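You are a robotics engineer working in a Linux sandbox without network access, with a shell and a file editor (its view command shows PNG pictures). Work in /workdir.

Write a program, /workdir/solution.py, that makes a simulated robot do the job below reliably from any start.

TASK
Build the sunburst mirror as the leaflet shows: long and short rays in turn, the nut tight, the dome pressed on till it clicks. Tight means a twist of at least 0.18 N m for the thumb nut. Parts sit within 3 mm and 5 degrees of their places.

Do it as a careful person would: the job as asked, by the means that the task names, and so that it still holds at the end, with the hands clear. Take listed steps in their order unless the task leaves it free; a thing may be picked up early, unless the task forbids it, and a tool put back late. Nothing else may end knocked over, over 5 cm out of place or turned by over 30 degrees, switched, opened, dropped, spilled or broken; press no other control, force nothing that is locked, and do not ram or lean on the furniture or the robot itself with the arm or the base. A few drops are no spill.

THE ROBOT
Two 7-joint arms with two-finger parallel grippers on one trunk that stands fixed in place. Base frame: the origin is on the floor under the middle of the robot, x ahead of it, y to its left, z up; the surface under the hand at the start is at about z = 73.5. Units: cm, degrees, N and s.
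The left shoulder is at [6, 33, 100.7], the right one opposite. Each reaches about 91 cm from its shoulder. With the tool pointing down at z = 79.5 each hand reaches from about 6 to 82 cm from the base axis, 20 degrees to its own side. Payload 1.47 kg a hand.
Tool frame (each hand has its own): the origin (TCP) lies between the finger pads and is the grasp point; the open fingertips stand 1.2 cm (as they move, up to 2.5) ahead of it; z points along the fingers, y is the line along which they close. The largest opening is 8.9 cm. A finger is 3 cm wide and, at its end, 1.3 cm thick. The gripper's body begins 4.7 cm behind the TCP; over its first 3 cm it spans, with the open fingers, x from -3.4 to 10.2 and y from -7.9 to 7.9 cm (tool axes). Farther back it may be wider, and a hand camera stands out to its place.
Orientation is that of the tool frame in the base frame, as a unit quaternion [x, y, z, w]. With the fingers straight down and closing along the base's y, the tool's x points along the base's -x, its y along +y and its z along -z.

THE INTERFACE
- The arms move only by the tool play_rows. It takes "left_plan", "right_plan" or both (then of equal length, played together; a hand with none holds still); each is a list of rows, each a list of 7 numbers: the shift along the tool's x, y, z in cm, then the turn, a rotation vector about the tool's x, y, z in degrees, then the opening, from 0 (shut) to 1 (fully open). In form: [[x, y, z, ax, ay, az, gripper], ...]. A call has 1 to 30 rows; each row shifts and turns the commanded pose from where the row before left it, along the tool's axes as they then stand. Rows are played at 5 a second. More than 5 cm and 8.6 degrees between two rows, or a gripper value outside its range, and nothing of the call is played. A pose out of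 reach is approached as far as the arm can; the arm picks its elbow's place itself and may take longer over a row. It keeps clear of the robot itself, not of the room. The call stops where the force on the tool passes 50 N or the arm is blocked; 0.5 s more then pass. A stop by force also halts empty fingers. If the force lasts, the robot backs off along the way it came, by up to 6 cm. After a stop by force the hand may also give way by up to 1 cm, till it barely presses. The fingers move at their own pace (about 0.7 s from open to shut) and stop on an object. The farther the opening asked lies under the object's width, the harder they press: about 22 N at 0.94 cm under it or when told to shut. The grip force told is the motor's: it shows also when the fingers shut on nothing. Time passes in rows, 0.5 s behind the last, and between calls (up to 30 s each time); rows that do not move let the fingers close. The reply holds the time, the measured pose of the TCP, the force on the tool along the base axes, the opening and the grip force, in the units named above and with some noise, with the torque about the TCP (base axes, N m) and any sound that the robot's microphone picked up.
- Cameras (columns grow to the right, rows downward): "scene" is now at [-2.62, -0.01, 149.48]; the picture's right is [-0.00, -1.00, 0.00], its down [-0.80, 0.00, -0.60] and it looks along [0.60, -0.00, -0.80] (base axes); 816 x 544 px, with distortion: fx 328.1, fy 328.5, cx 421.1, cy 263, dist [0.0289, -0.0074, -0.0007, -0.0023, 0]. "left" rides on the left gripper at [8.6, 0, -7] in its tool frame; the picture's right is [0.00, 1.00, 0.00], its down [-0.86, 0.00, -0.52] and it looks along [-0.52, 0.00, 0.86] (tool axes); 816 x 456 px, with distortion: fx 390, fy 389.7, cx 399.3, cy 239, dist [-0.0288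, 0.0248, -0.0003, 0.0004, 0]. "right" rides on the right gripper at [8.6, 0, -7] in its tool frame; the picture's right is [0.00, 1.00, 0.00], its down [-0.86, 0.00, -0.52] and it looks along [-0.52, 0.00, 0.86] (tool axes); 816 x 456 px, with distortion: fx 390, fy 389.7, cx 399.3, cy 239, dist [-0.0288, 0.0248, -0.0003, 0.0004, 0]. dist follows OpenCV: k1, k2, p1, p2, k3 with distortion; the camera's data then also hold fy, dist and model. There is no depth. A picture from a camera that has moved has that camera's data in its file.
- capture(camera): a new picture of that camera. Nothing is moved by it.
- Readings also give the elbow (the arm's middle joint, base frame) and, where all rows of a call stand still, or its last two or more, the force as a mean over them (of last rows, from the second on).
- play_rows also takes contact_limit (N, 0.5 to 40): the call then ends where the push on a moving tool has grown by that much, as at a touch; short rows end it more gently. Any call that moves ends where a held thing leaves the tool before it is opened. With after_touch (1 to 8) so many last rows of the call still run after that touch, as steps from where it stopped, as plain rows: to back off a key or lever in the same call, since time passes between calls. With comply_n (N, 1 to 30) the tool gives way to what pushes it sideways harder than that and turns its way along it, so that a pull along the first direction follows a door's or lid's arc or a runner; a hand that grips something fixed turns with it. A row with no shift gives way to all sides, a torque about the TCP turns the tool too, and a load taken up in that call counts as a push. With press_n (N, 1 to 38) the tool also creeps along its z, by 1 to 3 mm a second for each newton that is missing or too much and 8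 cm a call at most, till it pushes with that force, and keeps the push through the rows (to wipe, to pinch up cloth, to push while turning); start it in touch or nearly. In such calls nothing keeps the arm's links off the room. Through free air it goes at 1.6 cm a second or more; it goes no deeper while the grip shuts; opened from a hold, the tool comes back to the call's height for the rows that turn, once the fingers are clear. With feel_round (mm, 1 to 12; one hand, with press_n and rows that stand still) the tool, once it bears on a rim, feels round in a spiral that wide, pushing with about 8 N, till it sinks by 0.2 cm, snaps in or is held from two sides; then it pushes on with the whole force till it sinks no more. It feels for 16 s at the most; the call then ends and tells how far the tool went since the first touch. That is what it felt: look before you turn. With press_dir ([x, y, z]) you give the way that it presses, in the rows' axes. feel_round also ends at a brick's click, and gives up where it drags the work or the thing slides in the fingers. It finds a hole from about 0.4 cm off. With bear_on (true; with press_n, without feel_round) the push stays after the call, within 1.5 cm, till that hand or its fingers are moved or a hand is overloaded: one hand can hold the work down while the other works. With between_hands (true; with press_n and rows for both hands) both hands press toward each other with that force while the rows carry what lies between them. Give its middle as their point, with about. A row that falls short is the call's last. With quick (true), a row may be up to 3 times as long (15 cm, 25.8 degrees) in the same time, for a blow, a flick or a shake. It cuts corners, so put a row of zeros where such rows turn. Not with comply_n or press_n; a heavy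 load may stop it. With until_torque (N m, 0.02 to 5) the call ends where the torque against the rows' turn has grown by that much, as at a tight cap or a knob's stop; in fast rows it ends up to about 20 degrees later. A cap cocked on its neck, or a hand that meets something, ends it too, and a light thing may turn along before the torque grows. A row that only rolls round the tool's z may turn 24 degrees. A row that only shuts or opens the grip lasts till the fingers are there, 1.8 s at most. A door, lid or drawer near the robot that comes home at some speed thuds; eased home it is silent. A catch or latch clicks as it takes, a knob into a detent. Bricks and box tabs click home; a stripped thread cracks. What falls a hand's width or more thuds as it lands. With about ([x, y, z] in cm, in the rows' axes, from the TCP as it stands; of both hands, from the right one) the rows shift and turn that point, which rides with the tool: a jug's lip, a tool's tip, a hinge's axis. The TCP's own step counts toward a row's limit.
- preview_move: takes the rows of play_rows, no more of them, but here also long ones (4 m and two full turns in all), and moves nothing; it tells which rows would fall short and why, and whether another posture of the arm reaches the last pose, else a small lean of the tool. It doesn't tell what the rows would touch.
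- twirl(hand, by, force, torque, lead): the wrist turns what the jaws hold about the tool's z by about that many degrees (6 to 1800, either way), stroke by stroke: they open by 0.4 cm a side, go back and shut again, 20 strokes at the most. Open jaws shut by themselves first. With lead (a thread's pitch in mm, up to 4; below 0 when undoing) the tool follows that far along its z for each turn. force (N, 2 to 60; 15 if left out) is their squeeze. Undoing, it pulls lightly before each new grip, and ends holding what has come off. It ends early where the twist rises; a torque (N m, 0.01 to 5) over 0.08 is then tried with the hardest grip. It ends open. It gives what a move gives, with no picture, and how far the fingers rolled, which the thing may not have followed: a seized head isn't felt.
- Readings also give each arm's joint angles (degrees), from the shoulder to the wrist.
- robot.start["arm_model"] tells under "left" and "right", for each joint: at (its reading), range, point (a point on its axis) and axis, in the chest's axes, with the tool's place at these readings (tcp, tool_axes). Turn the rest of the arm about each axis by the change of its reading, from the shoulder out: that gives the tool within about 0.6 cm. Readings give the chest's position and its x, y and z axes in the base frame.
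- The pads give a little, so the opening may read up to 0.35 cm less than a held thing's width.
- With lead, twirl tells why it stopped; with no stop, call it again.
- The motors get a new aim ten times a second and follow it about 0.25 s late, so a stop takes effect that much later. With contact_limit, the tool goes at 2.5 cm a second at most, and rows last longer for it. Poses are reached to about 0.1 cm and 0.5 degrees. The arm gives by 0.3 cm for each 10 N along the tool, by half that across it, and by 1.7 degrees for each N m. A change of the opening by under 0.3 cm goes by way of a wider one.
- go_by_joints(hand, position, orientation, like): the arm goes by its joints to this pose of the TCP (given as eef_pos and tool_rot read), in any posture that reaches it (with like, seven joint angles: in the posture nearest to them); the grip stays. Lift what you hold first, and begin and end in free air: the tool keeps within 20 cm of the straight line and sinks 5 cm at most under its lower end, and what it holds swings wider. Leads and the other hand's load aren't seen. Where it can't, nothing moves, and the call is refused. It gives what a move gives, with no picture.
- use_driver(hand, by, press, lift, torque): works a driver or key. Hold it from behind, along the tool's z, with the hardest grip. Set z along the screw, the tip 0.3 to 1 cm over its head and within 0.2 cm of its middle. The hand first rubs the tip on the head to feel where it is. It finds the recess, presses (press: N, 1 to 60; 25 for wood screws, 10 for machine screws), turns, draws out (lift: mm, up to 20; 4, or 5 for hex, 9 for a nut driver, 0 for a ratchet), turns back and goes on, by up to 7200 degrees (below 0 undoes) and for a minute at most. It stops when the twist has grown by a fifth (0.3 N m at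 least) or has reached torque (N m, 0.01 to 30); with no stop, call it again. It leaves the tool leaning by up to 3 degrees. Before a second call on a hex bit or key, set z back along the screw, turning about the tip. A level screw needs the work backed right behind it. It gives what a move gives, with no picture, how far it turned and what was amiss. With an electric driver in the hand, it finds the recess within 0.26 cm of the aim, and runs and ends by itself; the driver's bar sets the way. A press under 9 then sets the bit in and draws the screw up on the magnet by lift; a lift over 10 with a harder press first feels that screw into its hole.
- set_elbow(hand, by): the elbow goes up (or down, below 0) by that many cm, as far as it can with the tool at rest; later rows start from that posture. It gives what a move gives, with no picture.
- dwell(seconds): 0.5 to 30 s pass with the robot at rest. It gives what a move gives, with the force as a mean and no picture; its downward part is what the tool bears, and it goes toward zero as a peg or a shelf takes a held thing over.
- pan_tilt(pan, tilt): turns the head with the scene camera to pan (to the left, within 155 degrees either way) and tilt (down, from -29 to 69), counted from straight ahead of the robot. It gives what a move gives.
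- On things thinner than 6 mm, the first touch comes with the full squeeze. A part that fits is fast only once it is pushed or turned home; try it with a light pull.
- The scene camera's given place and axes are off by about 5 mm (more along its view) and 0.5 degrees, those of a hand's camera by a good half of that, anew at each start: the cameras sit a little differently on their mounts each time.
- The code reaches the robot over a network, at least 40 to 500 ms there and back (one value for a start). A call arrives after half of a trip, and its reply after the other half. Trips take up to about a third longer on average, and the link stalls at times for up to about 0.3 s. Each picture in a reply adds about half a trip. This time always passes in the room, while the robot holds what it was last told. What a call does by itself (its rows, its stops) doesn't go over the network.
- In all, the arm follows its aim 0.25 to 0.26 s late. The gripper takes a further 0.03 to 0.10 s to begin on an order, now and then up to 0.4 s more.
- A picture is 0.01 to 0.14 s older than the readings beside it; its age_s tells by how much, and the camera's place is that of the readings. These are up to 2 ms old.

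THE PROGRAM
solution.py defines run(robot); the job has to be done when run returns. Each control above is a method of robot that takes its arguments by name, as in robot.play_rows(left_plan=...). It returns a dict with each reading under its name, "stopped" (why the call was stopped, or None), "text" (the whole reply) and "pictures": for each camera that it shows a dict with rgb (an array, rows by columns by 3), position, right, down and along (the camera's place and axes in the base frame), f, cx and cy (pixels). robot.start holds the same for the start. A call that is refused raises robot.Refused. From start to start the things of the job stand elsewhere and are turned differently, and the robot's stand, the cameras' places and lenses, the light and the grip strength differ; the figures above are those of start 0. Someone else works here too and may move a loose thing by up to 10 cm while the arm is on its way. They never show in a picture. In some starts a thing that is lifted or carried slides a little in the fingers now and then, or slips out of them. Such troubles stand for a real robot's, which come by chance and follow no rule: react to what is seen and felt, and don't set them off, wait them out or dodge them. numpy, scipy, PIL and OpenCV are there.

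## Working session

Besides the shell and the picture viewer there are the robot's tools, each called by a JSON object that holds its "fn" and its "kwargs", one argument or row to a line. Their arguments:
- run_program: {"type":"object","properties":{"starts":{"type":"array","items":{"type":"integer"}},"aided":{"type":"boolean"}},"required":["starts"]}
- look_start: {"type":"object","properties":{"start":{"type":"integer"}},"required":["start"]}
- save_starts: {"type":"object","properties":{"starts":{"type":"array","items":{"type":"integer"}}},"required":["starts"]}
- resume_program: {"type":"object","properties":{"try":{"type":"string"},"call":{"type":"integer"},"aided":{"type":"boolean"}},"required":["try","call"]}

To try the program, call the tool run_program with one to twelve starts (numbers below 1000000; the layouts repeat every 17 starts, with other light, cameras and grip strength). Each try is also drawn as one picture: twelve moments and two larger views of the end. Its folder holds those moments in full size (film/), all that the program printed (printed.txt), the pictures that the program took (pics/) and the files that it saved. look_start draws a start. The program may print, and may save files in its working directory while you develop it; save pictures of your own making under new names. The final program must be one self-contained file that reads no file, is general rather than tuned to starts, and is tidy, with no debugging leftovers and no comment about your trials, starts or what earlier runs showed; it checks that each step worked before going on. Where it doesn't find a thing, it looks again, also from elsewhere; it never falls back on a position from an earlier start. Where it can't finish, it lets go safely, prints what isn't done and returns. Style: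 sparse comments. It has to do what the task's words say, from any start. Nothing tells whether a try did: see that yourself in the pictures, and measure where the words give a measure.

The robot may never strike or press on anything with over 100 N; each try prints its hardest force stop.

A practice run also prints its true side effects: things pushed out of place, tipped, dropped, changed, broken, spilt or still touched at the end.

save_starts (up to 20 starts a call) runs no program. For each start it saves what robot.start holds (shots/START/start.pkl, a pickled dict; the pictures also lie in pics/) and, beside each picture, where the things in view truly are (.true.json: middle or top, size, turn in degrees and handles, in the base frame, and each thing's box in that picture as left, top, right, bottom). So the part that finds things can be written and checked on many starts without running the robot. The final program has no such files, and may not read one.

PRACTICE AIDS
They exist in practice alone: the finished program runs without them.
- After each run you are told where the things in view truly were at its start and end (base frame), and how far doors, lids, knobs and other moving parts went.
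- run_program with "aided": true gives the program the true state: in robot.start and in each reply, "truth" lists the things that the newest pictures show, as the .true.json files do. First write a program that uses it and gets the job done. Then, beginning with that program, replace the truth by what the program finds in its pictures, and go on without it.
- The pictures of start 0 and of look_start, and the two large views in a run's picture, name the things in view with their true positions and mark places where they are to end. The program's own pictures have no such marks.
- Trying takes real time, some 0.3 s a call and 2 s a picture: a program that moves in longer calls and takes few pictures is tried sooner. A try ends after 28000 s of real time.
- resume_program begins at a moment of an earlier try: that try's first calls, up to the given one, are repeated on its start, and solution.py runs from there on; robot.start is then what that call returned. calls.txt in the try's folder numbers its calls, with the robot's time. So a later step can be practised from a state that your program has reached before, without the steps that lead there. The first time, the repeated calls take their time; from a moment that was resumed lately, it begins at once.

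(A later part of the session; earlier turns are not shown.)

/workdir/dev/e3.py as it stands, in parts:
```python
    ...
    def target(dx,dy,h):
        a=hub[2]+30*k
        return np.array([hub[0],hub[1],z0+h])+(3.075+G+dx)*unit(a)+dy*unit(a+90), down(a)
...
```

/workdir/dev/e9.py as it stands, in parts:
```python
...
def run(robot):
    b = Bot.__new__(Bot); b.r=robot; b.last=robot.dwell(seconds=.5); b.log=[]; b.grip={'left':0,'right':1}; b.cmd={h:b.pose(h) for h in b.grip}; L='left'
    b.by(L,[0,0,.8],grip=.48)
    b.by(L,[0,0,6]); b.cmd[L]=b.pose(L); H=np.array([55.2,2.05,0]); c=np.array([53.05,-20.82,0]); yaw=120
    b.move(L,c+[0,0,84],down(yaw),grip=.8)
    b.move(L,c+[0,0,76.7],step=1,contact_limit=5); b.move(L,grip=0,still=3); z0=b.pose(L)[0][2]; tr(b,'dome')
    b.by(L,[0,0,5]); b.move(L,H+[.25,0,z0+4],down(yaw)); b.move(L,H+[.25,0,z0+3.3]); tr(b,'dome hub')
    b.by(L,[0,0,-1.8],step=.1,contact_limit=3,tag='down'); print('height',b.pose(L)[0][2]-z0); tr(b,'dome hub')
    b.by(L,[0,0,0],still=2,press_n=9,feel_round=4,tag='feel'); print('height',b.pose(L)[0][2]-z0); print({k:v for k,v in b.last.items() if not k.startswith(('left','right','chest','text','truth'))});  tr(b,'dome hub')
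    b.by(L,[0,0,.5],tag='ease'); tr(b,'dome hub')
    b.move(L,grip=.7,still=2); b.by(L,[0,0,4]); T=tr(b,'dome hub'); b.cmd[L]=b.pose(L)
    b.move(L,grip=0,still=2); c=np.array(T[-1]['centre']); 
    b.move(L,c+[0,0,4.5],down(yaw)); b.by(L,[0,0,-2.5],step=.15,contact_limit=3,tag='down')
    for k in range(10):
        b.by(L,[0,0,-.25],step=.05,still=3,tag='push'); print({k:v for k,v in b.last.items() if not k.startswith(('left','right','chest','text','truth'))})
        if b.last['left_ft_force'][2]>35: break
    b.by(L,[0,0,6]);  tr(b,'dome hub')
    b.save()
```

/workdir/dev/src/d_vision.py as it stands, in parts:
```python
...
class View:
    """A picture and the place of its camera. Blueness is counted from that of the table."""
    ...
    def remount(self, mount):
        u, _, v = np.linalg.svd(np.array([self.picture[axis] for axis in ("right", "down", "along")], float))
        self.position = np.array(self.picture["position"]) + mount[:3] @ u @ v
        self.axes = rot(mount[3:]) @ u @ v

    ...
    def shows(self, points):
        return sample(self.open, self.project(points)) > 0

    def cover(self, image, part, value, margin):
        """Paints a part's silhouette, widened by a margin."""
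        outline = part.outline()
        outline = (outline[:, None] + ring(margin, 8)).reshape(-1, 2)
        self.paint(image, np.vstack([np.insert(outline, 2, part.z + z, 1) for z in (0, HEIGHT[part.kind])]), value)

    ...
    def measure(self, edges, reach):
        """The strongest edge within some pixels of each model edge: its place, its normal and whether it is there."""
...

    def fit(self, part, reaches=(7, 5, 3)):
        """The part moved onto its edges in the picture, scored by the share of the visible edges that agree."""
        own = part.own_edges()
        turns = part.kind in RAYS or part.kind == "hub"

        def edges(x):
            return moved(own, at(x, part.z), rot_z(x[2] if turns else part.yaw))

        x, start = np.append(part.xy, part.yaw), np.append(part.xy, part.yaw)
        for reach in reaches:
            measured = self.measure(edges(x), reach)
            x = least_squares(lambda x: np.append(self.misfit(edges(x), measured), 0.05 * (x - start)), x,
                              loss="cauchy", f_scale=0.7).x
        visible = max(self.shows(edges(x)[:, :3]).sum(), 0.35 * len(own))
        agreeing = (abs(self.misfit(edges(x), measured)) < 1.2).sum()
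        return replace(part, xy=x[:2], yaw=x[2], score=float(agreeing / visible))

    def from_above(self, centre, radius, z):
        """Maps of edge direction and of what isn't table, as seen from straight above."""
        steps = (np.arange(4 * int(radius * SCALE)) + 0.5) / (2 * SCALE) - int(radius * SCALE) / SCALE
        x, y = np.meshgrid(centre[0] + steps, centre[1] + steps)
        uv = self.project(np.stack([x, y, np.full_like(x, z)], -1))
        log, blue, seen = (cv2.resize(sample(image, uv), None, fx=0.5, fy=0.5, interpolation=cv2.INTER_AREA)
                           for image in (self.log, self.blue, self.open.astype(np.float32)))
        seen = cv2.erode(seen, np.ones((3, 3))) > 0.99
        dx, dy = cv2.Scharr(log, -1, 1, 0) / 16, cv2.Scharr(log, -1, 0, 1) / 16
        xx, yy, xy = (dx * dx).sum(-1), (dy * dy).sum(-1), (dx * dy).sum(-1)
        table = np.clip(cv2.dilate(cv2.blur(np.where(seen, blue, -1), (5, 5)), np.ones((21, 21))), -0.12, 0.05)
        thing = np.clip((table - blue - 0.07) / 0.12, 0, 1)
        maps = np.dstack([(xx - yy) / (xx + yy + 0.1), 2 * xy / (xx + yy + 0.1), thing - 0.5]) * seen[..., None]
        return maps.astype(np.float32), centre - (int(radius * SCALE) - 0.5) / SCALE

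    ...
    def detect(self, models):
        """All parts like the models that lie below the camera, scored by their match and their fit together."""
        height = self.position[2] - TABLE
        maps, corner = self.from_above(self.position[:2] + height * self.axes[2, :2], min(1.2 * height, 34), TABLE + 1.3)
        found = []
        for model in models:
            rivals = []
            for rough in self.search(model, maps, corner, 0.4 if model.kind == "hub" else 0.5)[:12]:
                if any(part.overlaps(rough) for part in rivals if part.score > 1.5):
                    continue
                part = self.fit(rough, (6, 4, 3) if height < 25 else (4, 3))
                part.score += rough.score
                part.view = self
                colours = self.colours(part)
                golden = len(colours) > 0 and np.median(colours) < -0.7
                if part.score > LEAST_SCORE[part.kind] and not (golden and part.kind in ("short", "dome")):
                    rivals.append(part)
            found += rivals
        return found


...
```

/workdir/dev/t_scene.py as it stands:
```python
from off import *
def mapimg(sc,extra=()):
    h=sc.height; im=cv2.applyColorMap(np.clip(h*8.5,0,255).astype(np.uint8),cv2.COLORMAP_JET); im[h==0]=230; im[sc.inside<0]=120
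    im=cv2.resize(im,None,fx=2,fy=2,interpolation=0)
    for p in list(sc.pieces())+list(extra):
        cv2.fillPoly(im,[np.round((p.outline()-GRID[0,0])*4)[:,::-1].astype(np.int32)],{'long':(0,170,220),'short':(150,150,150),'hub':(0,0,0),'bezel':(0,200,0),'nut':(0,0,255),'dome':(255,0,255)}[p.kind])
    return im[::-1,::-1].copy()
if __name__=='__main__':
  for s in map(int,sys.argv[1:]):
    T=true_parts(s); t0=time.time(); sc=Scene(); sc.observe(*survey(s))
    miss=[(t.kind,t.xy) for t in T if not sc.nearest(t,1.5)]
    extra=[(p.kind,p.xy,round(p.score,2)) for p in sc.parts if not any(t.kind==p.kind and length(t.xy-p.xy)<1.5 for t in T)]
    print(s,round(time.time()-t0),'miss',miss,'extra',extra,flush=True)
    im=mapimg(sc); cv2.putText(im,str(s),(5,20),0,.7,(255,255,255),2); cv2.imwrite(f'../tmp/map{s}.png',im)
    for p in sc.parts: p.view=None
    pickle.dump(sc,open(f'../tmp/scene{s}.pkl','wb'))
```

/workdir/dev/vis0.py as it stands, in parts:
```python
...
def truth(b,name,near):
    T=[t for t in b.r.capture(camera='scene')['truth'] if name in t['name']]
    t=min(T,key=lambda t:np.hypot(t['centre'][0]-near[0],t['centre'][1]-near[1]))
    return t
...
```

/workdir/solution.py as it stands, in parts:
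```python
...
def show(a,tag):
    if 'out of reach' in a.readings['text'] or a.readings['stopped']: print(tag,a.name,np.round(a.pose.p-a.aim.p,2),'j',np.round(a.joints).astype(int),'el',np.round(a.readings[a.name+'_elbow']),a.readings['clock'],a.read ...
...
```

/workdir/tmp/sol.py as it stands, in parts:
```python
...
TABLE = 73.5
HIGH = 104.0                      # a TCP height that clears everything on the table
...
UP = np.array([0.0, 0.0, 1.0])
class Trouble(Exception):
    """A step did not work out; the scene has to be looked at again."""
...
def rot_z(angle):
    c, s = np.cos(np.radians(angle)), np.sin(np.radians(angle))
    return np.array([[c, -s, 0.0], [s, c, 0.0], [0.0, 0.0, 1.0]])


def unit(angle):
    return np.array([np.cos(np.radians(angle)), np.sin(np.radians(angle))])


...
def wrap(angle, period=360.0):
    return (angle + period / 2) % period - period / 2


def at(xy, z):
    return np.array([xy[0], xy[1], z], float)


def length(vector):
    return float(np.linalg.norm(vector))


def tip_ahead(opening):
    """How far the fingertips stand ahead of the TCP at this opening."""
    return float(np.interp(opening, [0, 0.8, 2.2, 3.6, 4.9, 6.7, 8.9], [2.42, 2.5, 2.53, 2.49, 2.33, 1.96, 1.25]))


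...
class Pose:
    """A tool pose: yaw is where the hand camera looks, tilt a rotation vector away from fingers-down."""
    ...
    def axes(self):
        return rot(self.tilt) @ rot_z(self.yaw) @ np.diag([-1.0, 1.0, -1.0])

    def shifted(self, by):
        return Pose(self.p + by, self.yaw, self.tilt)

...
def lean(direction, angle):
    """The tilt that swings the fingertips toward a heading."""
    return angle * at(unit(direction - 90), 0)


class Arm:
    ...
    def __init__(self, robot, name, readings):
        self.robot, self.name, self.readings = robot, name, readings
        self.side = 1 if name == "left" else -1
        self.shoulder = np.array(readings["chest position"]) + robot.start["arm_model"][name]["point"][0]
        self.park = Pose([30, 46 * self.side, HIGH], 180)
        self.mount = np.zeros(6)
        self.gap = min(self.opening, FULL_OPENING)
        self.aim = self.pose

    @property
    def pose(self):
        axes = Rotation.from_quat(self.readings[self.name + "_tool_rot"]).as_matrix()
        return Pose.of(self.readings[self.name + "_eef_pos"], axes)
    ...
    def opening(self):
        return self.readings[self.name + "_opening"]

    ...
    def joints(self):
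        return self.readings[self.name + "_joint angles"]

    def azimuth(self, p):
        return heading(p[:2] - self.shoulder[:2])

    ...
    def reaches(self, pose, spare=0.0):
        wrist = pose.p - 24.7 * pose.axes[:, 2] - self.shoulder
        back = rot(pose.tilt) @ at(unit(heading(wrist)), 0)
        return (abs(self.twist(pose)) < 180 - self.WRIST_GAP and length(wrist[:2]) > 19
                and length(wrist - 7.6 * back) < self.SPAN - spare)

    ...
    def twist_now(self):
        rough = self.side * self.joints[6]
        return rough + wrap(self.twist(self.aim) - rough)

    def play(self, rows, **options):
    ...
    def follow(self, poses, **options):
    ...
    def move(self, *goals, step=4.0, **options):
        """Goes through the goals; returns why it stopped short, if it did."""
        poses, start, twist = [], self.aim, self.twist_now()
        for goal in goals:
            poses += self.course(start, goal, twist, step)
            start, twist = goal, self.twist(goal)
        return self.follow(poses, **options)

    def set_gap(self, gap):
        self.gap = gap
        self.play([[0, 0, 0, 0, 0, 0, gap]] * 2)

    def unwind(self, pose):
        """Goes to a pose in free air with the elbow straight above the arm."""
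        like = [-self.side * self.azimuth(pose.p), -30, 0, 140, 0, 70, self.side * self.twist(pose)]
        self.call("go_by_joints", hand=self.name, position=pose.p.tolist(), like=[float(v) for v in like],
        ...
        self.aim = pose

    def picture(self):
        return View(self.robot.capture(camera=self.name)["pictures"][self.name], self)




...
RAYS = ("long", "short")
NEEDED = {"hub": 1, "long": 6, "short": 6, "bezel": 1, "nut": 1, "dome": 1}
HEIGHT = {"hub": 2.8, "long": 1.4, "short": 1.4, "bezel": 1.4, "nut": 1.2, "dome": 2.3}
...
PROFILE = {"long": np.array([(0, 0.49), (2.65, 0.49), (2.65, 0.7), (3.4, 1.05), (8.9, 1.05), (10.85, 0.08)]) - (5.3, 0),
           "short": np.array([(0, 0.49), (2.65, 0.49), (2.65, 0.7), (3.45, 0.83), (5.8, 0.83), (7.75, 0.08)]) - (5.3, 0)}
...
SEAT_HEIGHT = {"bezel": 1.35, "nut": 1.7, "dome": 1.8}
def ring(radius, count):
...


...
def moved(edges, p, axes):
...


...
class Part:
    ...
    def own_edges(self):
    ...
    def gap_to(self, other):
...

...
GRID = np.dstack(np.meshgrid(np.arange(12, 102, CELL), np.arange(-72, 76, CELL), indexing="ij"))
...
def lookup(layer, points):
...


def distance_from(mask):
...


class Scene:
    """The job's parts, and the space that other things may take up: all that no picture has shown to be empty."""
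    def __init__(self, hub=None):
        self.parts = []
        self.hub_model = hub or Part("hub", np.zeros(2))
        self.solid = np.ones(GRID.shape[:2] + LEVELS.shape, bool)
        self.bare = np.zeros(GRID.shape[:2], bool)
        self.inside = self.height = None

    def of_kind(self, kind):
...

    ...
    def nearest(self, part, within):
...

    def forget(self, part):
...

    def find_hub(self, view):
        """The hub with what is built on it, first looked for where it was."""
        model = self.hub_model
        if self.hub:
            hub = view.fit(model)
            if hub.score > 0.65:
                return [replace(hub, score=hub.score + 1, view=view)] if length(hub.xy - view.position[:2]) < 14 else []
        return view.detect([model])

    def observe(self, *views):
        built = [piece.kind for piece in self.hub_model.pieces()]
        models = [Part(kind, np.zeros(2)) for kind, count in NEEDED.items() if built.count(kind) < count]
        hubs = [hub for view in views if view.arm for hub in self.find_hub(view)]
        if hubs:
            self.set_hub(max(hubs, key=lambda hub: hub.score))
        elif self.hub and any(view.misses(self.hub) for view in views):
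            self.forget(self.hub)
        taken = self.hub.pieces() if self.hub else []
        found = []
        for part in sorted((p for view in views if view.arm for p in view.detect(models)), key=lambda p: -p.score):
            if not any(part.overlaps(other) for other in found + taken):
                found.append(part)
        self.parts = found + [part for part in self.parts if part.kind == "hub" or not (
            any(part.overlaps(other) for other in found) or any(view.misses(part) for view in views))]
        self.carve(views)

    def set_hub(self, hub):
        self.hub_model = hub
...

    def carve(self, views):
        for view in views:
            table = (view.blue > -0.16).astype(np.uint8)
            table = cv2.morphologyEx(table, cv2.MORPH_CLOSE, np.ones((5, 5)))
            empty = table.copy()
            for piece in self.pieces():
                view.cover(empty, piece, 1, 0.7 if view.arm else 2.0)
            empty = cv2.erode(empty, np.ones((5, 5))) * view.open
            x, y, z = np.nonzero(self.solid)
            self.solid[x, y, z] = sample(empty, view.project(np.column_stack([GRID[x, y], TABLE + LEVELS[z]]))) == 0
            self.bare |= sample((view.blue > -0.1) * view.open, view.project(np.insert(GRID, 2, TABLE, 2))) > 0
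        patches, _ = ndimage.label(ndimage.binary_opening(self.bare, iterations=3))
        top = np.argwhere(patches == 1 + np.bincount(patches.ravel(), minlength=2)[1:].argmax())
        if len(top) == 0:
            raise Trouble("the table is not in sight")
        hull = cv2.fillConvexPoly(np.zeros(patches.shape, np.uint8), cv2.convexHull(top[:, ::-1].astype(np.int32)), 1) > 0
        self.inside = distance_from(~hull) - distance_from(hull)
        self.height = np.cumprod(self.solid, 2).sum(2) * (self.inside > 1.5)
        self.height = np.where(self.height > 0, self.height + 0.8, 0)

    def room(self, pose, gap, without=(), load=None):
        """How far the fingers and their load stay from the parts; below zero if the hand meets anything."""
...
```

View /workdir/tmp/a.png

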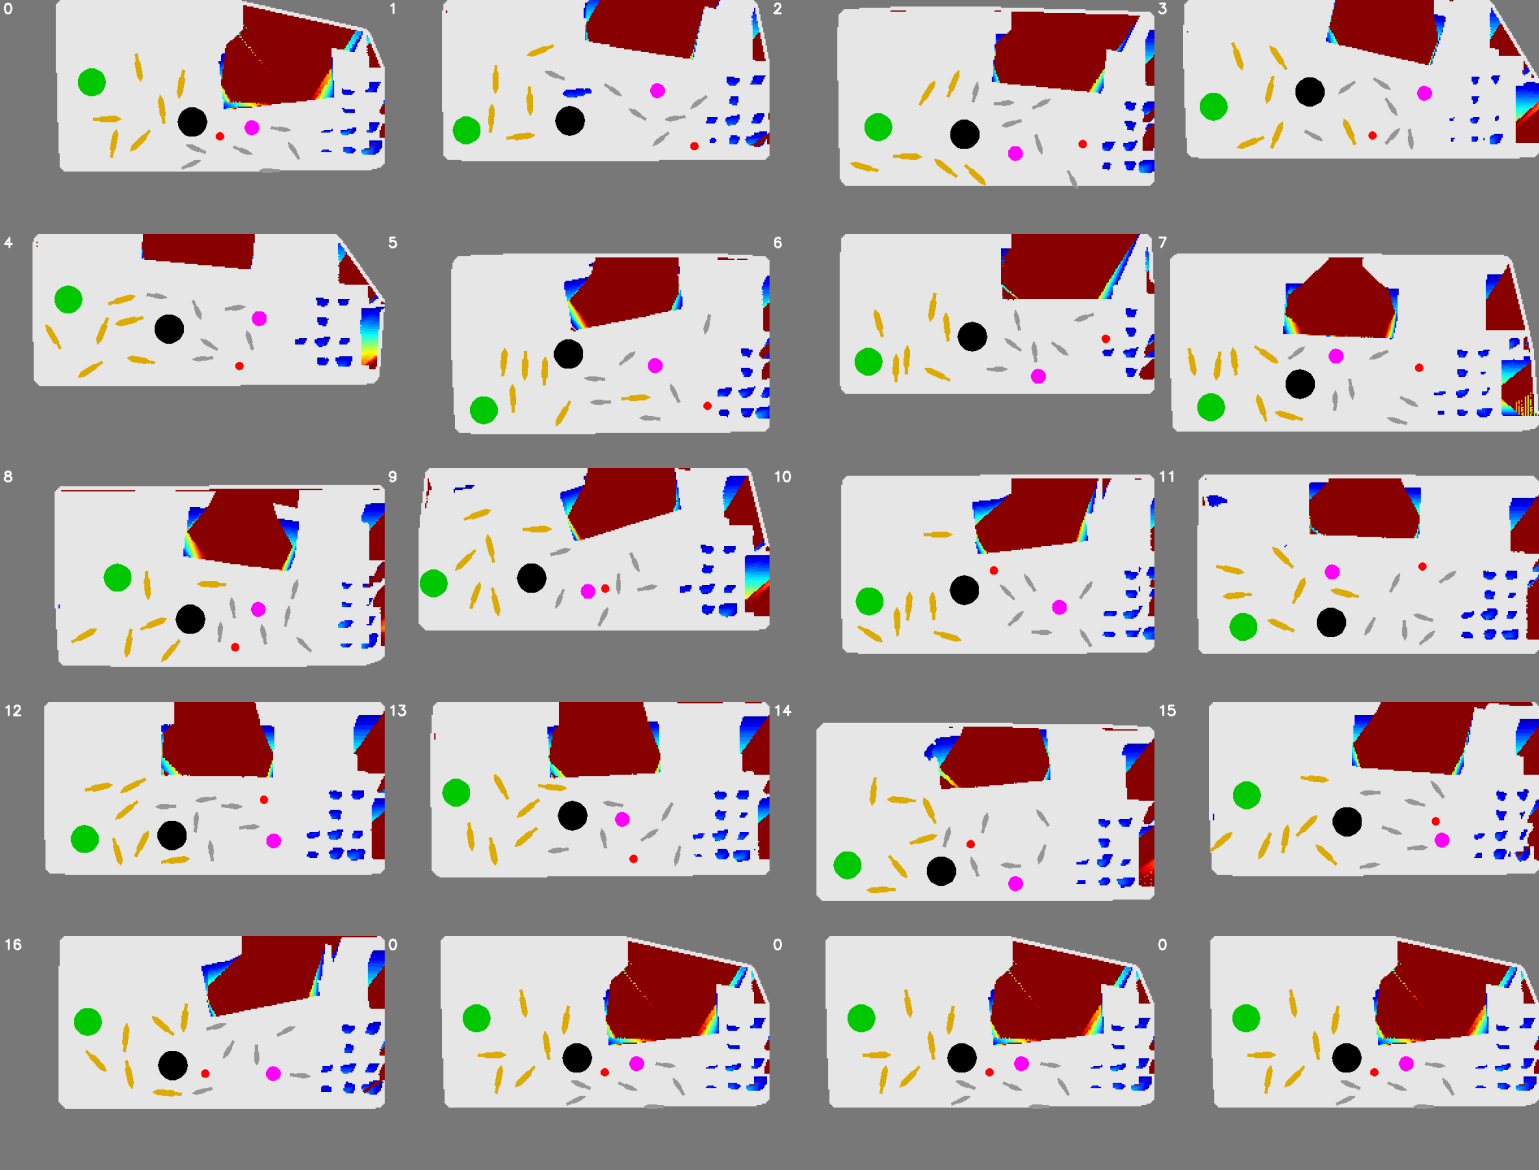

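```bash
cd /workdir/dev && python3 - <<'E'
s=open('src/d_vision.py').read()
old=s[s.index("    def fit(self, part"):s.index("    def from_above")]
s=s.replace(old,'''    def fit(self, part, reaches=(7, 5, 3), rises=False):
        """The part moved onto its edges in the picture, scored by the share of the visible edges that agree."""
        own = part.own_edges()
        turns = part.kind in RAYS or part.kind == "hub"

        def edges(x):
            return moved(own, at(x, x[3] if rises else part.z), rot_z(x[2] if turns else part.yaw))

        def misfit(x):
            return np.append(self.misfit(edges(x), measured), (x - start) * (0.05, 0.05, 0.02, 0.5))

        x = start = np.array([*part.xy, part.yaw, part.z])
        for reach in reaches:
            measured = self.measure(edges(x), reach)
            x = least_squares(misfit, x, loss="cauchy", f_scale=0.7, max_nfev=12).x
        visible = max(self.shows(edges(x)[:, :3]).sum(), 0.35 * len(own))
        agreeing = (abs(self.misfit(edges(x), measured)) < 1.3).sum()
        return replace(part, xy=x[:2], yaw=x[2], z=x[3], score=float(agreeing / visible), view=self)

    def refine(self, rough):
        """Fits a roughly placed part. An uncorrected camera misjudges heights, so the height is then left free."""
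        if self.position[2] > TABLE + 25:
            return self.fit(rough, (4, 3))
        if not self.arm.mount.any():
            return replace(self.fit(rough, (9, 6, 4, 3), rises=True), z=rough.z)
        part = self.fit(rough)
        if part.score < 0.6 and part.kind != "hub":
            raised = self.fit(rough, (12, 8, 5, 3), rises=True)
            if raised.z > rough.z + 0.4 and raised.score > part.score + 0.15:
                return raised
        return part

''')
s=s.replace('''                part = self.fit(rough, (6, 4, 3) if height < 25 else (4, 3))
                part.score += rough.score
                part.view = self
''','''                part = self.refine(rough)
                part.score += rough.score
''')
open('src/d_vision.py','w').write(s)
s=open('src/e_scene.py').read()
old=s[s.index("    def find_hub"):s.index("    def observe")]
s=s.replace(old,'''    def find_hub(self, view):
        """The hub with what is built on it, first looked for where it was."""
        if self.hub:
            if view.shows(self.hub.edges()[:, :3]).mean() < 0.3 or length(self.hub.xy - view.position[:2]) > 16:
                return []
            hub = view.refine(self.hub)
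            if hub.score > 0.6:
                return [replace(hub, score=hub.score + 1)]
        return view.detect([self.hub_model])

''')
open('src/e_scene.py','w').write(s)
s=open('src/b_arm.py').read()
s=s.replace('''    def set_gap(self, gap):''','''    def go(self, *goals, **options):
        stopped = self.move(*goals, **options)
        if stopped:
            raise Trouble(f"the {self.name} arm was {stopped}")

    def settle(self, goal):
        """Goes to a nearby pose and takes out what the arm falls short by."""
        self.go(goal, step=2.0)
        for _ in range(3):
            pose = self.pose
            shift, turn = goal.p - pose.p, wrap(goal.yaw - pose.yaw)
            if length(shift[:2]) < 0.04 and abs(shift[2]) < 0.1 and abs(turn) < 0.4:
                break
            self.go(Pose(self.aim.p + shift, self.aim.yaw + turn, self.aim.tilt), step=1.0)

    def lower(self, z, limit=3.0, step=0.2):
        """Sinks to a height, or until it touches something; returns whether it did."""
        return bool(self.move(self.aim.raised(z - self.pose.p[2]), step=step, contact_limit=limit))

    def rise(self, by):
        self.go(self.aim.raised(by), step=2.0)

    def set_gap(self, gap):''')
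s=s.replace('''        self.aim = self.pose

    @property
    def pose''','''        self.aim = self.pose
        self.grip = None

    @property
    def pose''')
s=s.replace('''        return View(self.robot.capture(camera=self.name)["pictures"][self.name], self)''','''        return View(self.robot.capture(camera=self.name)["pictures"][self.name], self)''')
open('src/b_arm.py','w').write(s)
E
cat > src/f_plan.py <<'E'


# ---------------------------------------------------------------- planning

@dataclass
class Hold:
    depth: float                  # from the TCP down to the part's underside
    wide: float                   # openings: to come down with, to let go with, asked for and read while holding
    narrow: float
    asked: float
    held: float


HOLD = {"long": Hold(2.78, 3.5, 2.7, 0, 2.1), "short": Hold(2.78, 3.1, 2.25, 0, 1.66),
        "nut": Hold(2.65, 4.4, 3.9, 0, 2.97), "dome": Hold(3.2, 6.9, 6.25, 0, 5.46),
        "bezel": Hold(2.64, 5.3, 5.3, 7.1, 6.5), "hub": Hold(4.1, 2.8, 2.0, 0, 0.75)}
CARRY = 3.4                       # a load's underside is kept this far above the table
ELBOW_ROOM = 2.3                  # left between parts, so that the fingers still get at them


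@dataclass
class Grip:
    """How a hand holds a part: the tool's yaw against the part's, and the part's place in the tool frame."""
    arm: Arm
    kind: str
    turn: float
    offset: np.ndarray

    def pose_for(self, part):
        pose = Pose(at(part.xy, part.z), part.yaw + self.turn)
        return pose.shifted(-pose.axes @ self.offset)

    def part_at(self, pose):
        p = pose.p + pose.axes @ self.offset
        return Part(self.kind, p[:2], pose.yaw - self.turn, p[2])


class Planner:
    """Chooses grips, places and ways from what is known of the scene."""

    def __init__(self, arms):
        self.arms = arms
        self.scene = Scene()
        self.failures = []

    def allows(self, arm, pose, gap, without=(), load=None, room=0.1, spare=0.0):
        return arm.reaches(pose, spare) and self.scene.room(pose, gap, without, load) > room

    def viewpoint(self, arm, pose, gap, height=7.0):
        """A pose from which the camera sees what lies at this one."""
        spots = (pose.shifted(at(ahead * unit(pose.yaw), height)) for ahead in (2.5, 1, 4, -0.5))
        return next((spot for spot in spots if self.allows(arm, spot, gap)), None)

    def approach_gap(self, part, pose):
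        hold = HOLD[part.kind]
        gaps = [gap for gap in np.linspace(hold.wide, hold.narrow, 3) if self.scene.room(pose, gap, [part]) > 0.1]
        return max(gaps, key=lambda gap: min(self.scene.room(pose, gap, [part]), (gap - hold.narrow) / 2 + 0.3), default=None)

    def failed(self, arm, pose):
        return sum(name == arm.name and length(p.p - pose.p) < 1.5 and abs(wrap(p.yaw - pose.yaw)) < 20
                   for name, p in self.failures)

    def strain(self, arm, pose):
        """A cost that grows toward the limits of an arm's reach, and where it has failed before."""
        return (max(length(pose.p[:2] - arm.shoulder[:2]) - 55, 0) / 8 + (arm.twist(pose) / 120) ** 4
                + 3 * self.failed(arm, pose))

    def grips(self, part):
        """The ways to take a part as (cost, grip), the best first."""
        options = []
        for arm, turn in itertools.product(self.arms, (0, 180) if part.kind in RAYS else range(0, 360, 15)):
            grip = Grip(arm, part.kind, turn, HOLD[part.kind].depth * UP)
            pose = grip.pose_for(part)
            gap = arm.reaches(pose) and self.failed(arm, pose) < 3 and self.approach_gap(part, pose)
            if gap and self.viewpoint(arm, pose, gap):
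                options.append((self.strain(arm, pose) - min(self.scene.room(pose, gap, [part]), 1), grip))
        return sorted(options, key=lambda option: option[0])

    def free_slots(self, kind):
        slots = self.scene.hub.slots
        first = next(iter(slots), None)
        return [slot for slot in range(12) if slot not in slots
                and (first is None or ((slot - first) % 2 == 0) == (slots[first] == kind))]

    def crowding(self, target, moved_part, gap=ELBOW_ROOM):
        """The loose parts that are too close to a place."""
        return [part for part in self.scene.parts if part.kind != "hub" and part is not moved_part and target.gap_to(part) < gap]

    def fits_slot(self, grip, slot, ray=None):
        hub, gap = self.scene.hub, HOLD[grip.kind].narrow
        seat = hub.seat(grip.kind, slot)
        pose = grip.pose_for(seat)
        return (self.allows(grip.arm, pose, gap, [hub, ray], spare=1.0) and not self.crowding(seat, ray)
                and self.viewpoint(grip.arm, Pose(at(hub.xy, pose.p[2]), pose.yaw), gap, 5.5) is not None)

    def insertion(self, kind, current):
        """The best ray to put in next, its grip and its slot."""
        hub, options = self.scene.hub, []
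        for ray in self.scene.of_kind(kind):
            for (cost, grip), slot in itertools.product(self.grips(ray), self.free_slots(kind)):
                pose = grip.pose_for(hub.seat(kind, slot))
                cost += self.strain(grip.arm, pose) + length(ray.xy - hub.xy) / 15 + 2 * (grip.arm is not current)
                options.append((cost + 0.5 * (grip.turn != 0) + length(ray.xy - pose.p[:2]) / 30, ray, grip, slot))
        options.sort(key=lambda option: option[0])
        return next(((ray, grip, slot) for _, ray, grip, slot in options if self.fits_slot(grip, slot, ray)), None)

    def reach_map(self, arm):
        return np.linalg.norm(GRID - arm.shoulder[:2], axis=-1)

    def site(self):
        """The nearest place where the finished mirror has room and both hands can work on it."""
        scene = self.scene
        reach = np.array([self.reach_map(arm) for arm in self.arms])
        slack = np.min([scene.inside - 12, distance_from(scene.height > 6) - 18, distance_from(scene.height > 0) - 15,
                        62 - reach.max(0), reach.min(0) - 34], 0)
        if lookup(slack, scene.hub.xy) > min(0, slack.max() - 2):
            return None
        cost = np.linalg.norm(GRID - scene.hub.xy, axis=-1) + 20 * np.maximum(1.5 - slack, 0)
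        return GRID[np.unravel_index(cost.argmin(), cost.shape)]

    def parking(self, grip, near, site, moved_part=None):
        """A free place for a part, off the site, where a hand can take it again either way round."""
        scene, arm = self.scene, grip.arm
        pieces = scene.pieces([moved_part])
        free = np.min([scene.inside, distance_from(scene.height > 0), np.linalg.norm(GRID - site, axis=-1) - 14.5]
                      + [piece.distance(GRID) for piece in pieces], 0)
        reach = self.reach_map(arm)
        cost = np.linalg.norm(GRID - near, axis=-1) + 2 * np.maximum(16 - distance_from(scene.height > 6), 0)
        cost += 2 * np.maximum(7 - scene.inside, 0) + np.maximum(reach - 58, 0)
        usable = (free > ELBOW_ROOM + 1) & (reach > 28) & (reach < 66)
        usable[1::2] = usable[:, 1::2] = False
        for xy in GRID[usable][np.argsort(cost[usable])]:
            for twist in (90, -90, 60, -60, 120, -120):
                spot = Part(grip.kind, xy, arm.azimuth(xy) + 180 + twist - grip.turn)
                pose, gap = grip.pose_for(spot), HOLD[grip.kind].wide
                if (lookup(free, spot.rim()).min() > ELBOW_ROOM + 0.4 and not self.failed(arm, pose)
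                        and self.allows(arm, pose, gap, [moved_part], room=0.5) and self.viewpoint(arm, pose, gap)):
                    return spot
        return None

    def way(self, arm, goal):
        """Poses that lead round the things on the table to a goal."""
        start, grip = arm.aim, arm.grip
        level = max(start.p[2], goal.p[2], TABLE + CARRY + (grip.offset[2] if grip else 3))
        for z, back in itertools.product((level, max(level, TABLE + 14), max(level, HIGH)), (0, 5, 10, 16)):
            first, last = start.height(z), goal.height(z)
            poses = [first, first.shifted((-back, 0, 0)), last.shifted((-back, 0, 0)), last]
            twists = [arm.twist_now()] + [arm.twist(pose) for pose in poses[1:]]
            steps = [step for a, b, twist in zip(poses, poses[1:], twists) for step in arm.course(a, b, twist, 2.0)]
            loads = [grip and grip.part_at(step) for step in steps]
            if all(self.scene.room(step, max(arm.gap, arm.opening), load=load) > 0 and length(step.p[:2] - arm.shoulder[:2]) > 20
                   and (load is None or back == 0 or lookup(self.scene.inside, load.xy) > 2)
                   for step, load in zip(steps, loads)):
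                return poses + [goal]
        raise Trouble("no free way")
E
cat > src/g_job.py <<'E'


# ---------------------------------------------------------------- the job

SURVEY = ((46, 48), (65, 35), (46, 22), (63, 9), (48, -4))
CHECK_VIEWS = ((-100, 6, 3, 0), (-50, 13, 1, 4), (0, 5, 3, 0), (50, 11, 2, -4), (100, 6, 3, 0))
TIGHT = 0.28                      # N m


class Builder(Planner):
    def __init__(self, robot):
        self.robot, self.readings = robot, dict(robot.start)
        super().__init__([Arm(robot, name, self.readings) for name in ("left", "right")])
        self.current = None
        self.surveys = 0
        self.tight = self.clicked = False

    def other(self, arm):
        return self.arms[arm is self.arms[0]]

    def travel(self, arm, goal):
        arm.go(*self.way(arm, goal))

    def park(self, arm):
        if length(arm.aim.p - arm.park.p) > 1:
            arm.move(arm.aim.height(max(HIGH, arm.aim.p[2])), arm.park)
            arm.unwind(arm.park)

    def use(self, arm):
        """Makes an arm ready for work, with the other one out of its way."""
        self.park(self.other(arm))
        if abs(arm.joints[2]) > 40 or self.readings[arm.name + "_elbow"][2] < 108:
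            self.park(arm)
        self.current = arm
        return arm

    def survey(self):
        """Looks over the whole table, each time from other places."""
        for arm in self.arms:
            self.park(arm)
            arm.set_gap(1.0)
        self.readings.update(self.robot.pan_tilt(pan=0, tilt=50))
        views = [View(self.robot.capture(camera="scene")["pictures"]["scene"])]
        shift = ((0, 0), (-6, 6), (2, -5))[self.surveys % 3]
        self.surveys += 1
        for arm in self.arms:
            yaw = -90 * arm.side
            for x, y in np.add(SURVEY, shift):
                arm.move(Pose([x, y * arm.side, HIGH + 1], yaw, lean(yaw, -20)))
                views.append(arm.picture())
            self.park(arm)
        self.scene = Scene(self.scene.hub_model)
        self.scene.observe(*views)
        note("survey", [(p.kind, round(p.score, 2)) for p in self.scene.parts if p.score < 1.5], len(self.scene.parts))

    def look(self, arm, pose):
        if pose is None:
            raise Trouble("no place to look from")
        self.travel(arm, pose)
        view = arm.picture()
        if arm.grip:
            view.cover(view.open, arm.grip.part_at(arm.pose), 0, 0.5)
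        self.scene.observe(view)
        return view

    def sight(self, arm, part, pose, height=7.0):
        """Looks at a part from close by, and from farther up if it doesn't show. It must be where it was thought to be."""
        for extra in (0, 3, 9):
            view = self.look(arm, self.viewpoint(arm, pose, max(arm.gap, arm.opening), height + extra))
            seen = self.scene.nearest(part, 15 if NEEDED[part.kind] == 1 else 2)
            if seen and seen.view is view:
                turns = part.kind in RAYS or part.slots
                if length(seen.xy - part.xy) > 2 or (turns and abs(wrap(seen.yaw - part.yaw)) > 12):
                    raise Trouble(f"the {part.kind} has been moved")
                seen.yaw = part.yaw + (wrap(seen.yaw - part.yaw, 30) if turns or part.kind == "hub" else 0)
                note("sight", seen, truth=seen)
                return seen
        self.scene.forget(seen)
        raise Trouble(f"the {part.kind} is not where it was")

    def calibrate(self, arm):
        """Finds how the hand's camera really sits, from views of the hub on all sides."""
        self.use(arm).set_gap(4.0)
        hub = self.scene.hub
        views = []
        for twist, height, ahead, aside in CHECK_VIEWS:
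            yaw = arm.azimuth(hub.xy) + 180 + twist
            spots = (Pose(at(hub.xy + ahead * unit(yaw) + aside * unit(yaw + 90), TABLE + 2.8 + height + up), yaw) for up in (0, 4))
            spot = next((spot for spot in spots if self.allows(arm, spot, arm.gap)), None)
            if spot:
                self.travel(arm, spot)
                views.append(arm.picture())
        if len(views) < 3:
            raise Trouble("too little room round the hub")
        mount = calibrate(views, hub)
        note("mount", arm.name, mount)
        if mount is not None:
            arm.mount = mount
            for view in {part.view for part in self.scene.parts if part.view and part.view.arm is arm} | set(views):
                view.remount(mount)
            self.scene.parts = [replace(part.view.fit(part, (7, 4, 3)), score=part.score) if part.view and part.view.arm is arm
                                and part.kind != "hub" else part for part in self.scene.parts]
        self.scene.forget(hub)
        self.scene.observe(views[-1])

    # ---- taking and putting down

    def check_hold(self, arm):
        if abs(arm.opening - HOLD[arm.grip.kind].held) > 0.4:
            raise Trouble(f"the {arm.grip.kind} is not in the fingers")

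    def pick(self, grip, part):
        arm, hold = self.use(grip.arm), HOLD[part.kind]
        pose = grip.pose_for(part)
        self.failures.append((arm.name, pose))
        arm.set_gap(max(hold.wide, 4.0))
        part = self.sight(arm, part, pose, 7.0 if arm.mount.any() else 10.0)
        pose = grip.pose_for(part)
        gap = self.approach_gap(part, pose)
        if gap is None:
            raise Trouble(f"no room for the fingers round the {part.kind}")
        arm.gap = gap
        arm.settle(pose.raised(2.6))
        if part.kind == "bezel":
            arm.lower(pose.p[2] - 0.4)
        else:
            arm.lower(pose.p[2], 4.0, 0.3)
        if arm.pose.p[2] > pose.p[2] + 0.4:
            raise Trouble(f"the fingers met something above the {part.kind}")
        arm.set_gap(hold.asked)
        note("grasp", arm.name, part, grip.turn, gap, arm.opening, arm.pose.p - pose.p)
        if abs(arm.opening - hold.held) > 0.4:
            arm.set_gap(gap)
            raise Trouble(f"the fingers missed the {part.kind}")
        grip.offset = np.array([(part.xy - arm.pose.p[:2]) @ arm.pose.axes[:2, 0], 0, arm.pose.p[2] - part.z])
        arm.grip = grip
        self.scene.forget(part)
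        arm.rise(CARRY + 0.2)
        self.check_hold(arm)
        self.failures.pop()

    def gauge(self, arm):
        """Sees how the load sits in the fingers by now."""
        self.check_hold(arm)
        grip, view = arm.grip, arm.picture()
        expected = grip.part_at(arm.pose)
        along = unit(arm.pose.yaw)
        fits = [view.fit(replace(expected, xy=expected.xy + shift * along), (10, 6, 4, 3)) for shift in (0, -0.5, 0.5, -1, 1)]
        held = max(fits, key=lambda part: part.score - 0.1 * length(part.xy - expected.xy))
        note("gauge", held, (held.xy - expected.xy) @ rot_z(arm.pose.yaw)[:2, :2], held.yaw - expected.yaw,
             "z", view.fit(held, rises=True).z - held.z, truth=held)
        if held.score > 0.45:
            grip.offset = (at(held.xy, held.z) - arm.pose.p) @ arm.pose.axes
            grip.turn = arm.pose.yaw - held.yaw

    def release(self, arm, lift=0.0):
        if lift:
            arm.rise(lift)
        arm.set_gap(HOLD[arm.grip.kind].narrow)
        arm.grip = None

    def put(self, arm, spot):
        """Sets the load down on the table."""
        grip = arm.grip
        pose = grip.pose_for(spot)
        self.failures.append((arm.name, pose))
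        self.look(arm, self.viewpoint(arm, pose, arm.opening, 5.0))
        if self.crowding(spot, None, 1.0):
            raise Trouble("the place is taken")
        self.check_hold(arm)
        arm.settle(pose.raised(CARRY))
        arm.lower(pose.p[2] - 0.15, step=0.3)
        self.check_hold(arm)
        self.release(arm, 0.4 * (spot.kind == "bezel"))
        arm.rise(4)
        self.failures.pop()
        if spot.kind == "hub":
            self.scene.set_hub(spot)
        else:
            self.scene.parts.append(spot)
        self.sight(arm, spot, pose)

    def set_aside(self, parts, site):
        """Carries one of these parts to a free place, or else drags one to where it can be taken."""
        for part in parts:
            for _, grip in self.grips(part)[:4]:
                spot = self.parking(grip, part.xy, site, part)
                if spot:
                    self.pick(grip, part)
                    return self.put(grip.arm, spot)
        if not any(self.drag(part) for part in parts):
            raise Trouble("the parts in question can't be moved")

    def drag(self, part):
        """Pulls a part into the open with the tip of the shut fingers."""
        plan = self.dragging(part)
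        if plan is None:
            return False
        arm, pose, shift = plan
        self.failures.append((arm.name, pose))
        self.use(arm).set_gap(0)
        view = self.look(arm, pose.raised(6))
        seen = self.scene.nearest(part, 2)
        if seen is None:
            raise Trouble(f"the {part.kind} is not where it was")
        pose = pose.shifted(at(seen.xy - part.xy, 0))
        note("drag", seen, seen.view is view, shift)
        arm.settle(pose.raised(2))
        if arm.lower(pose.p[2] - 0.6):
            arm.move(arm.aim.raised(-0.2), step=0.2)
            arm.move(arm.aim.shifted(at(shift, 0)), step=0.5, press_n=5, press_dir=(-UP @ pose.axes).tolist())
        arm.aim = arm.pose
        arm.rise(5)
        self.scene.forget(seen)
        self.look_round(arm, seen.xy + 0.7 * shift)
        return True

    def look_round(self, arm, xy):
        """Looks at a place and its surroundings from two sides."""
        for twists in ((-60, -100, -20), (60, 100, 20)):
            yaws = (arm.azimuth(xy) + 180 + twist for twist in twists)
            spots = (Pose(at(xy + 3 * unit(yaw) - back * unit(arm.azimuth(xy)), TABLE + 16), yaw) for yaw in yaws for back in (0, 5, 10))
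            spot = next((spot for spot in spots if self.allows(arm, spot, arm.gap)), None)
            if spot:
                self.look(arm, spot)

    # ---- the leaflet's steps

    def move_hub(self, site):
        hub = self.scene.hub
        blockers = self.crowding(replace(hub, xy=site), hub)
        if blockers:
            return self.set_aside(blockers, site)
        for _, grip in self.grips(hub):
            spot = replace(hub, xy=site)
            pose = grip.pose_for(spot)
            if self.allows(grip.arm, pose, HOLD["hub"].wide, [hub]) and self.viewpoint(grip.arm, pose, 4.0):
                self.pick(grip, hub)
                return self.put(grip.arm, spot)
        if not self.drag(hub):
            raise Trouble("the hub can't be moved")

    def bring(self, arm, yaw, height):
        """Carries the load over the hub and sees where the hub is now."""
        hub = self.scene.hub
        hub = self.sight(arm, hub, Pose(at(hub.xy, TABLE + arm.grip.offset[2]), yaw), height)
        self.check_hold(arm)
        return hub

    def add_ray(self, kind):
        plan = self.insertion(kind, self.current)
        if plan is None:
            hub, rays = self.scene.hub, self.scene.of_kind(kind)
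            blockers = [part for slot in self.free_slots(kind) for part in self.crowding(hub.seat(kind, slot), None, 3.0)]
            return self.set_aside(blockers or sorted(rays, key=lambda ray: length(ray.xy - hub.xy)), hub.xy)
        ray, grip, slot = plan
        arm = grip.arm
        if not arm.mount.any():
            return self.calibrate(arm)
        self.pick(grip, ray)
        self.failures.append((arm.name, grip.pose_for(self.scene.hub.seat(kind, slot))))
        outward, sunk = 0.03, False
        for _ in range(4):
            hub = self.bring(arm, grip.pose_for(self.scene.hub.seat(kind, slot)).yaw, 5.5)
            seat = hub.seat(kind, slot)
            if self.crowding(seat, None, 0.3):
                raise Trouble("something lies in the way of the slot")
            seat.xy = seat.xy + outward * unit(seat.yaw)
            self.travel(arm, grip.pose_for(seat).raised(CARRY))
            self.gauge(arm)
            pose = grip.pose_for(seat)
            arm.settle(pose.raised(1.5))
            arm.lower(pose.p[2] - 0.3, step=0.15)
            self.check_hold(arm)
            height = arm.pose.p[2] - pose.p[2]
            note("insert", slot, arm.pose.p - pose.p, truth=seat)
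            sunk = height < 0.2
            if sunk:
                break
            outward += 0.08 if height > 0.48 else -0.08
        arm.aim = arm.pose
        self.release(arm)
        arm.rise(3)
        self.check_seat(arm, kind, slot, 0.22 if sunk else 0.1)
        self.failures.pop()

    def check_seat(self, arm, kind, slot, tolerance):
        """Counts a ray as put in only if it is seen in its slot."""
        hub = self.scene.hub
        self.scene.set_hub(replace(hub, slots={**hub.slots, slot: kind}))
        hub = self.sight(arm, self.scene.hub, Pose(at(hub.xy, TABLE + 2.8), hub.yaw + 30 * slot + wrap(arm.aim.yaw - hub.yaw - 30 * slot)), 9)
        seat = hub.seat(kind, slot)
        ray = hub.view.fit(seat)
        note("seat", ray, (ray.xy - seat.xy) @ rot_z(seat.yaw)[:2, :2], ray.yaw - seat.yaw, truth=ray)
        if ray.score < 0.4 or length(ray.xy - seat.xy) > tolerance or abs(ray.yaw - seat.yaw) > 3.5:
            del hub.slots[slot]
            raise Trouble("the ray is not in its slot")

    def take_for_stud(self, kind):
        """Picks up the part; returns the hand that holds it, or nothing if the part had to be moved first."""
        part, hub = self.scene.of_kind(kind)[0], self.scene.hub
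        grip = next((grip for _, grip in self.grips(part) if self.stud_yaw(grip.arm, kind) is not None), None)
        if grip is None:
            return self.set_aside([part], hub.xy)
        if not grip.arm.mount.any():
            return self.calibrate(grip.arm)
        self.pick(grip, part)
        return grip.arm

    def stud_yaw(self, arm, kind):
        hub = self.scene.hub
        for twist in (100, 70, 40, 0) if kind == "nut" else (0, 30, -30, 60, -60, 90, -90):
            pose = Pose(at(hub.xy, TABLE + 4.5), arm.azimuth(hub.xy) + 180 + twist)
            if self.allows(arm, pose, HOLD[kind].wide, [hub], spare=1.0) and self.viewpoint(arm, pose, HOLD[kind].wide, 4):
                return pose.yaw
        return None

    def lower_on_stud(self, arm, kind, height, miss=(0, 0)):
        """Brings the load down on the stud until it touches; returns how high its underside then is."""
        yaw = self.stud_yaw(arm, kind)
        hub = self.bring(arm, yaw, 6.5)
        self.gauge(arm)
        seat = replace(hub.seat(kind), xy=hub.xy + miss, yaw=yaw - arm.grip.turn)
        pose = arm.grip.pose_for(seat)
        arm.settle(pose.height(TABLE + CARRY + arm.grip.offset[2]))
        arm.lower(TABLE + height + arm.grip.offset[2], step=0.15)
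        self.check_hold(arm)
        note("stud", kind, arm.pose.p - pose.p, arm.grip.part_at(arm.pose).z - TABLE, truth=seat)
        return arm.grip.part_at(arm.pose).z - TABLE

    def check_stud(self, arm, kind, height):
        """Counts a part as put on only if it is seen in the middle of the hub."""
        hub = self.scene.hub
        self.scene.set_hub(replace(hub, stack=hub.stack + [kind]))
        try:
            hub = self.sight(arm, self.scene.hub, Pose(at(hub.xy, TABLE + 4), arm.aim.yaw))
            part = hub.view.fit(replace(hub.seat(kind), z=TABLE + height), (10, 6, 4, 3))
            note("stacked", part, part.xy - hub.xy, "z", hub.view.fit(part, rises=True).z - TABLE, truth=part)
            if part.score < 0.4 or length(part.xy - hub.xy) > 0.3:
                raise Trouble(f"the {kind} is not on the stud")
        except Trouble:
            self.scene.hub_model.stack.pop()
            raise

    def add_bezel(self):
        arm = self.take_for_stud("bezel")
        if arm:
            for miss in [(0, 0), (0, 0), *ring(0.15, 4)]:
                if self.lower_on_stud(arm, "bezel", 0.7, miss) < 1.9:
                    self.release(arm, 0.4)
                    arm.rise(3)
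                    return self.check_stud(arm, "bezel", SEAT_HEIGHT["bezel"])
            raise Trouble("the bezel doesn't go onto the stud")

    def stroke(self, arm, angle, pace, **options):
        """Grips the nut, turns it, lets go and turns back; returns whether a twist stopped it."""
        count, gap = int(angle / pace), HOLD["nut"].wide
        arm.gap = 0
        rows = [[0] * 7] * 2 + [[0, 0, 0, 0, 0, pace, 0]] * count
        if count < 14:
            rows += [[0] * 6 + [gap]] + [[0, 0, 0, 0, 0, -pace, gap]] * count
        start = arm.aim
        stopped = arm.play(rows, **options)
        note("stroke", stopped, arm.pose.p, wrap(arm.pose.yaw - start.yaw), self.readings[arm.name + "_torque"], arm.opening, truth=self.scene.hub.seat("nut"))
        arm.aim = arm.pose
        arm.set_gap(gap)
        return bool(stopped)

    def add_nut(self):
        arm = self.take_for_stud("nut")
        if arm:
            self.lower_on_stud(arm, "nut", 2.2)
            arm.grip = None
            self.stroke(arm, self.swing(arm, arm.aim), 20, press_n=8)
            arm.rise(3)
            self.check_stud(arm, "nut", 2.45)

    def swing(self, arm, pose):
        """How far the hand can turn the nut from this pose, up to 200 degrees."""
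        for angle in range(20, 201, 20):
            if not self.allows(arm, Pose(pose.p, pose.yaw - angle), HOLD["nut"].wide, [self.scene.hub]):
                return angle - 20
        return 200

    def tighten(self):
        arms = [arm for arm in self.arms if arm.mount.any() and self.stud_yaw(arm, "nut") is not None]
        if not arms:
            raise Trouble("no hand gets at the nut")
        arm = self.use(self.current if self.current in arms else arms[0])
        arm.set_gap(HOLD["nut"].wide)
        hub = self.scene.hub
        pose = Pose(at(hub.xy, TABLE + 4.6), self.stud_yaw(arm, "nut"))
        hub = self.sight(arm, hub, pose)
        pose = Pose(at(hub.xy, TABLE + 4.6), pose.yaw)
        arm.settle(pose.raised(2))
        angle = self.swing(arm, pose)
        if arm.lower(pose.p[2]) or angle < 60:
            raise Trouble("the fingers don't get round the nut")
        for _ in range(3200 // angle):
            if self.stroke(arm, angle, 20, press_n=8, until_torque=0.12):
                break
            arm.settle(Pose(at(arm.pose.p, pose.p[2]), pose.yaw))
        arm.rise(3)
        self.tighten_pinned(arm)

    def tighten_pinned(self, arm):
        """The last turn, with the other hand holding the work still."""
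        helper, hub = self.other(arm), self.scene.hub
        hub = self.sight(arm, hub, Pose(at(hub.xy, TABLE + 4.6), self.stud_yaw(arm, "nut")))
        plan = self.pinning(arm, helper)
        if plan is None:
            raise Trouble("the other hand finds no hold on the work")
        pin, pose = plan
        self.failures.append((helper.name, pin))
        arm.go(pose.raised(2))
        arm.settle(pose.raised(2))
        helper.set_gap(0)
        outside = pin.shifted(at(8 * (pin.p[:2] - hub.xy) / length(pin.p[:2] - hub.xy), 5))
        try:
            self.travel(helper, outside)
            helper.settle(pin.raised(1.5))
            if not helper.lower(pin.p[2] - 0.6):
                raise Trouble("the other hand found nothing to hold")
            helper.go(helper.aim.raised(-0.55), step=0.15)
            note("pin", helper.pose.p - pin.p, self.readings[helper.name + "_ft_force"], helper.joints, truth=hub)
            if arm.lower(pose.p[2]):
                raise Trouble("the fingers don't get round the nut")
            firm = 0
            for _ in range(30):
                stopped = self.stroke(arm, 84, 3, until_torque=TIGHT)
                firm = firm + 1 if stopped and abs(wrap(arm.pose.yaw - pose.yaw)) < 25 else 0
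                if firm == 2:
                    self.tight = True
                    break
                arm.settle(Pose(at(arm.pose.p, pose.p[2]), pose.yaw))
        finally:
            arm.set_gap(HOLD["nut"].wide)
            arm.move(arm.aim.raised(3))
            helper.move(helper.aim.raised(2), outside)
        self.park(helper)

    def add_dome(self):
        arm = self.take_for_stud("dome")
        if arm:
            self.lower_on_stud(arm, "dome", 1.7)
            for _ in range(3):
                arm.play([[0] * 7] * 2, press_n=12, feel_round=4)
                arm.aim = arm.pose
                note("dome", self.readings.get("heard"), arm.grip.part_at(arm.pose).z - TABLE, self.readings["stopped"])
                if self.readings.pop("heard", None):
                    self.clicked = True
                    break
            self.release(arm)
            arm.rise(3)
            self.check_stud(arm, "dome", SEAT_HEIGHT["dome"])

    # ---- the whole

    def missing(self):
        kinds = [piece.kind for piece in self.scene.pieces()]
        return [kind for kind, count in NEEDED.items() if kinds.count(kind) < count]

    def step(self):
        """Does the next thing that is due; returns whether all is done."""
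        if self.missing():
            self.survey()
        if self.missing():
            raise Trouble("not found: " + ", ".join(self.missing()))
        hub = self.scene.hub
        site = None if hub.slots else self.site()
        if site is not None:
            self.move_hub(site)
        elif len(hub.slots) < 12:
            self.add_ray(RAYS[len(hub.slots) >= 6])
        elif "bezel" not in hub.stack:
            self.add_bezel()
        elif "nut" not in hub.stack:
            self.add_nut()
        elif not self.tight:
            self.tighten()
        elif "dome" not in hub.stack:
            self.add_dome()
        else:
            return True
        return False

    def free_hand(self, arm):
        """Puts down what the hand still holds, and looks at where it was."""
        grip, xy = arm.grip, arm.pose.p[:2]
        if grip and abs(arm.opening - HOLD[grip.kind].held) < 0.4:
            spot = self.parking(grip, xy, self.scene.hub_model.xy)
            if spot is None:
                raise Trouble(f"no place for the {grip.kind}")
            return self.put(arm, spot)
        arm.grip = None
        arm.move(arm.aim.height(max(arm.aim.p[2], TABLE + 9)))
        arm.set_gap(1.0)
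        self.look_round(arm, xy)

    def build(self):
        for arm in self.arms:
            arm.follow([arm.aim.shifted(share * np.array([-4, 0, HIGH + 2 - arm.aim.p[2]])) for share in (0.2, 0.5, 0.8, 1)])
            arm.unwind(arm.park)
        troubles, troubled = 0, False
        for _ in range(150):
            try:
                if self.current and (troubled or self.current.grip):
                    troubled = False
                    self.free_hand(self.current)
                if self.step():
                    break
            except Trouble as trouble:
                note("TROUBLE", trouble)
                print(trouble)
                troubles, troubled = troubles + 1, True
                if troubles > 8:
                    break
        for arm in self.arms:
            self.park(arm)


def run(robot):
    Builder(robot).build()
E
cat >> src/f_plan.py <<'E'

    def leaning(self, tip, direction, angle):
        """The pose of shut fingers that lean toward a heading, with their lowest edge at a point."""
        pose = Pose(tip, direction + 180, lean(direction, angle))
        return pose.shifted(-pose.axes @ (-1.5, 0, tip_ahead(0)))

    def dragging(self, part):
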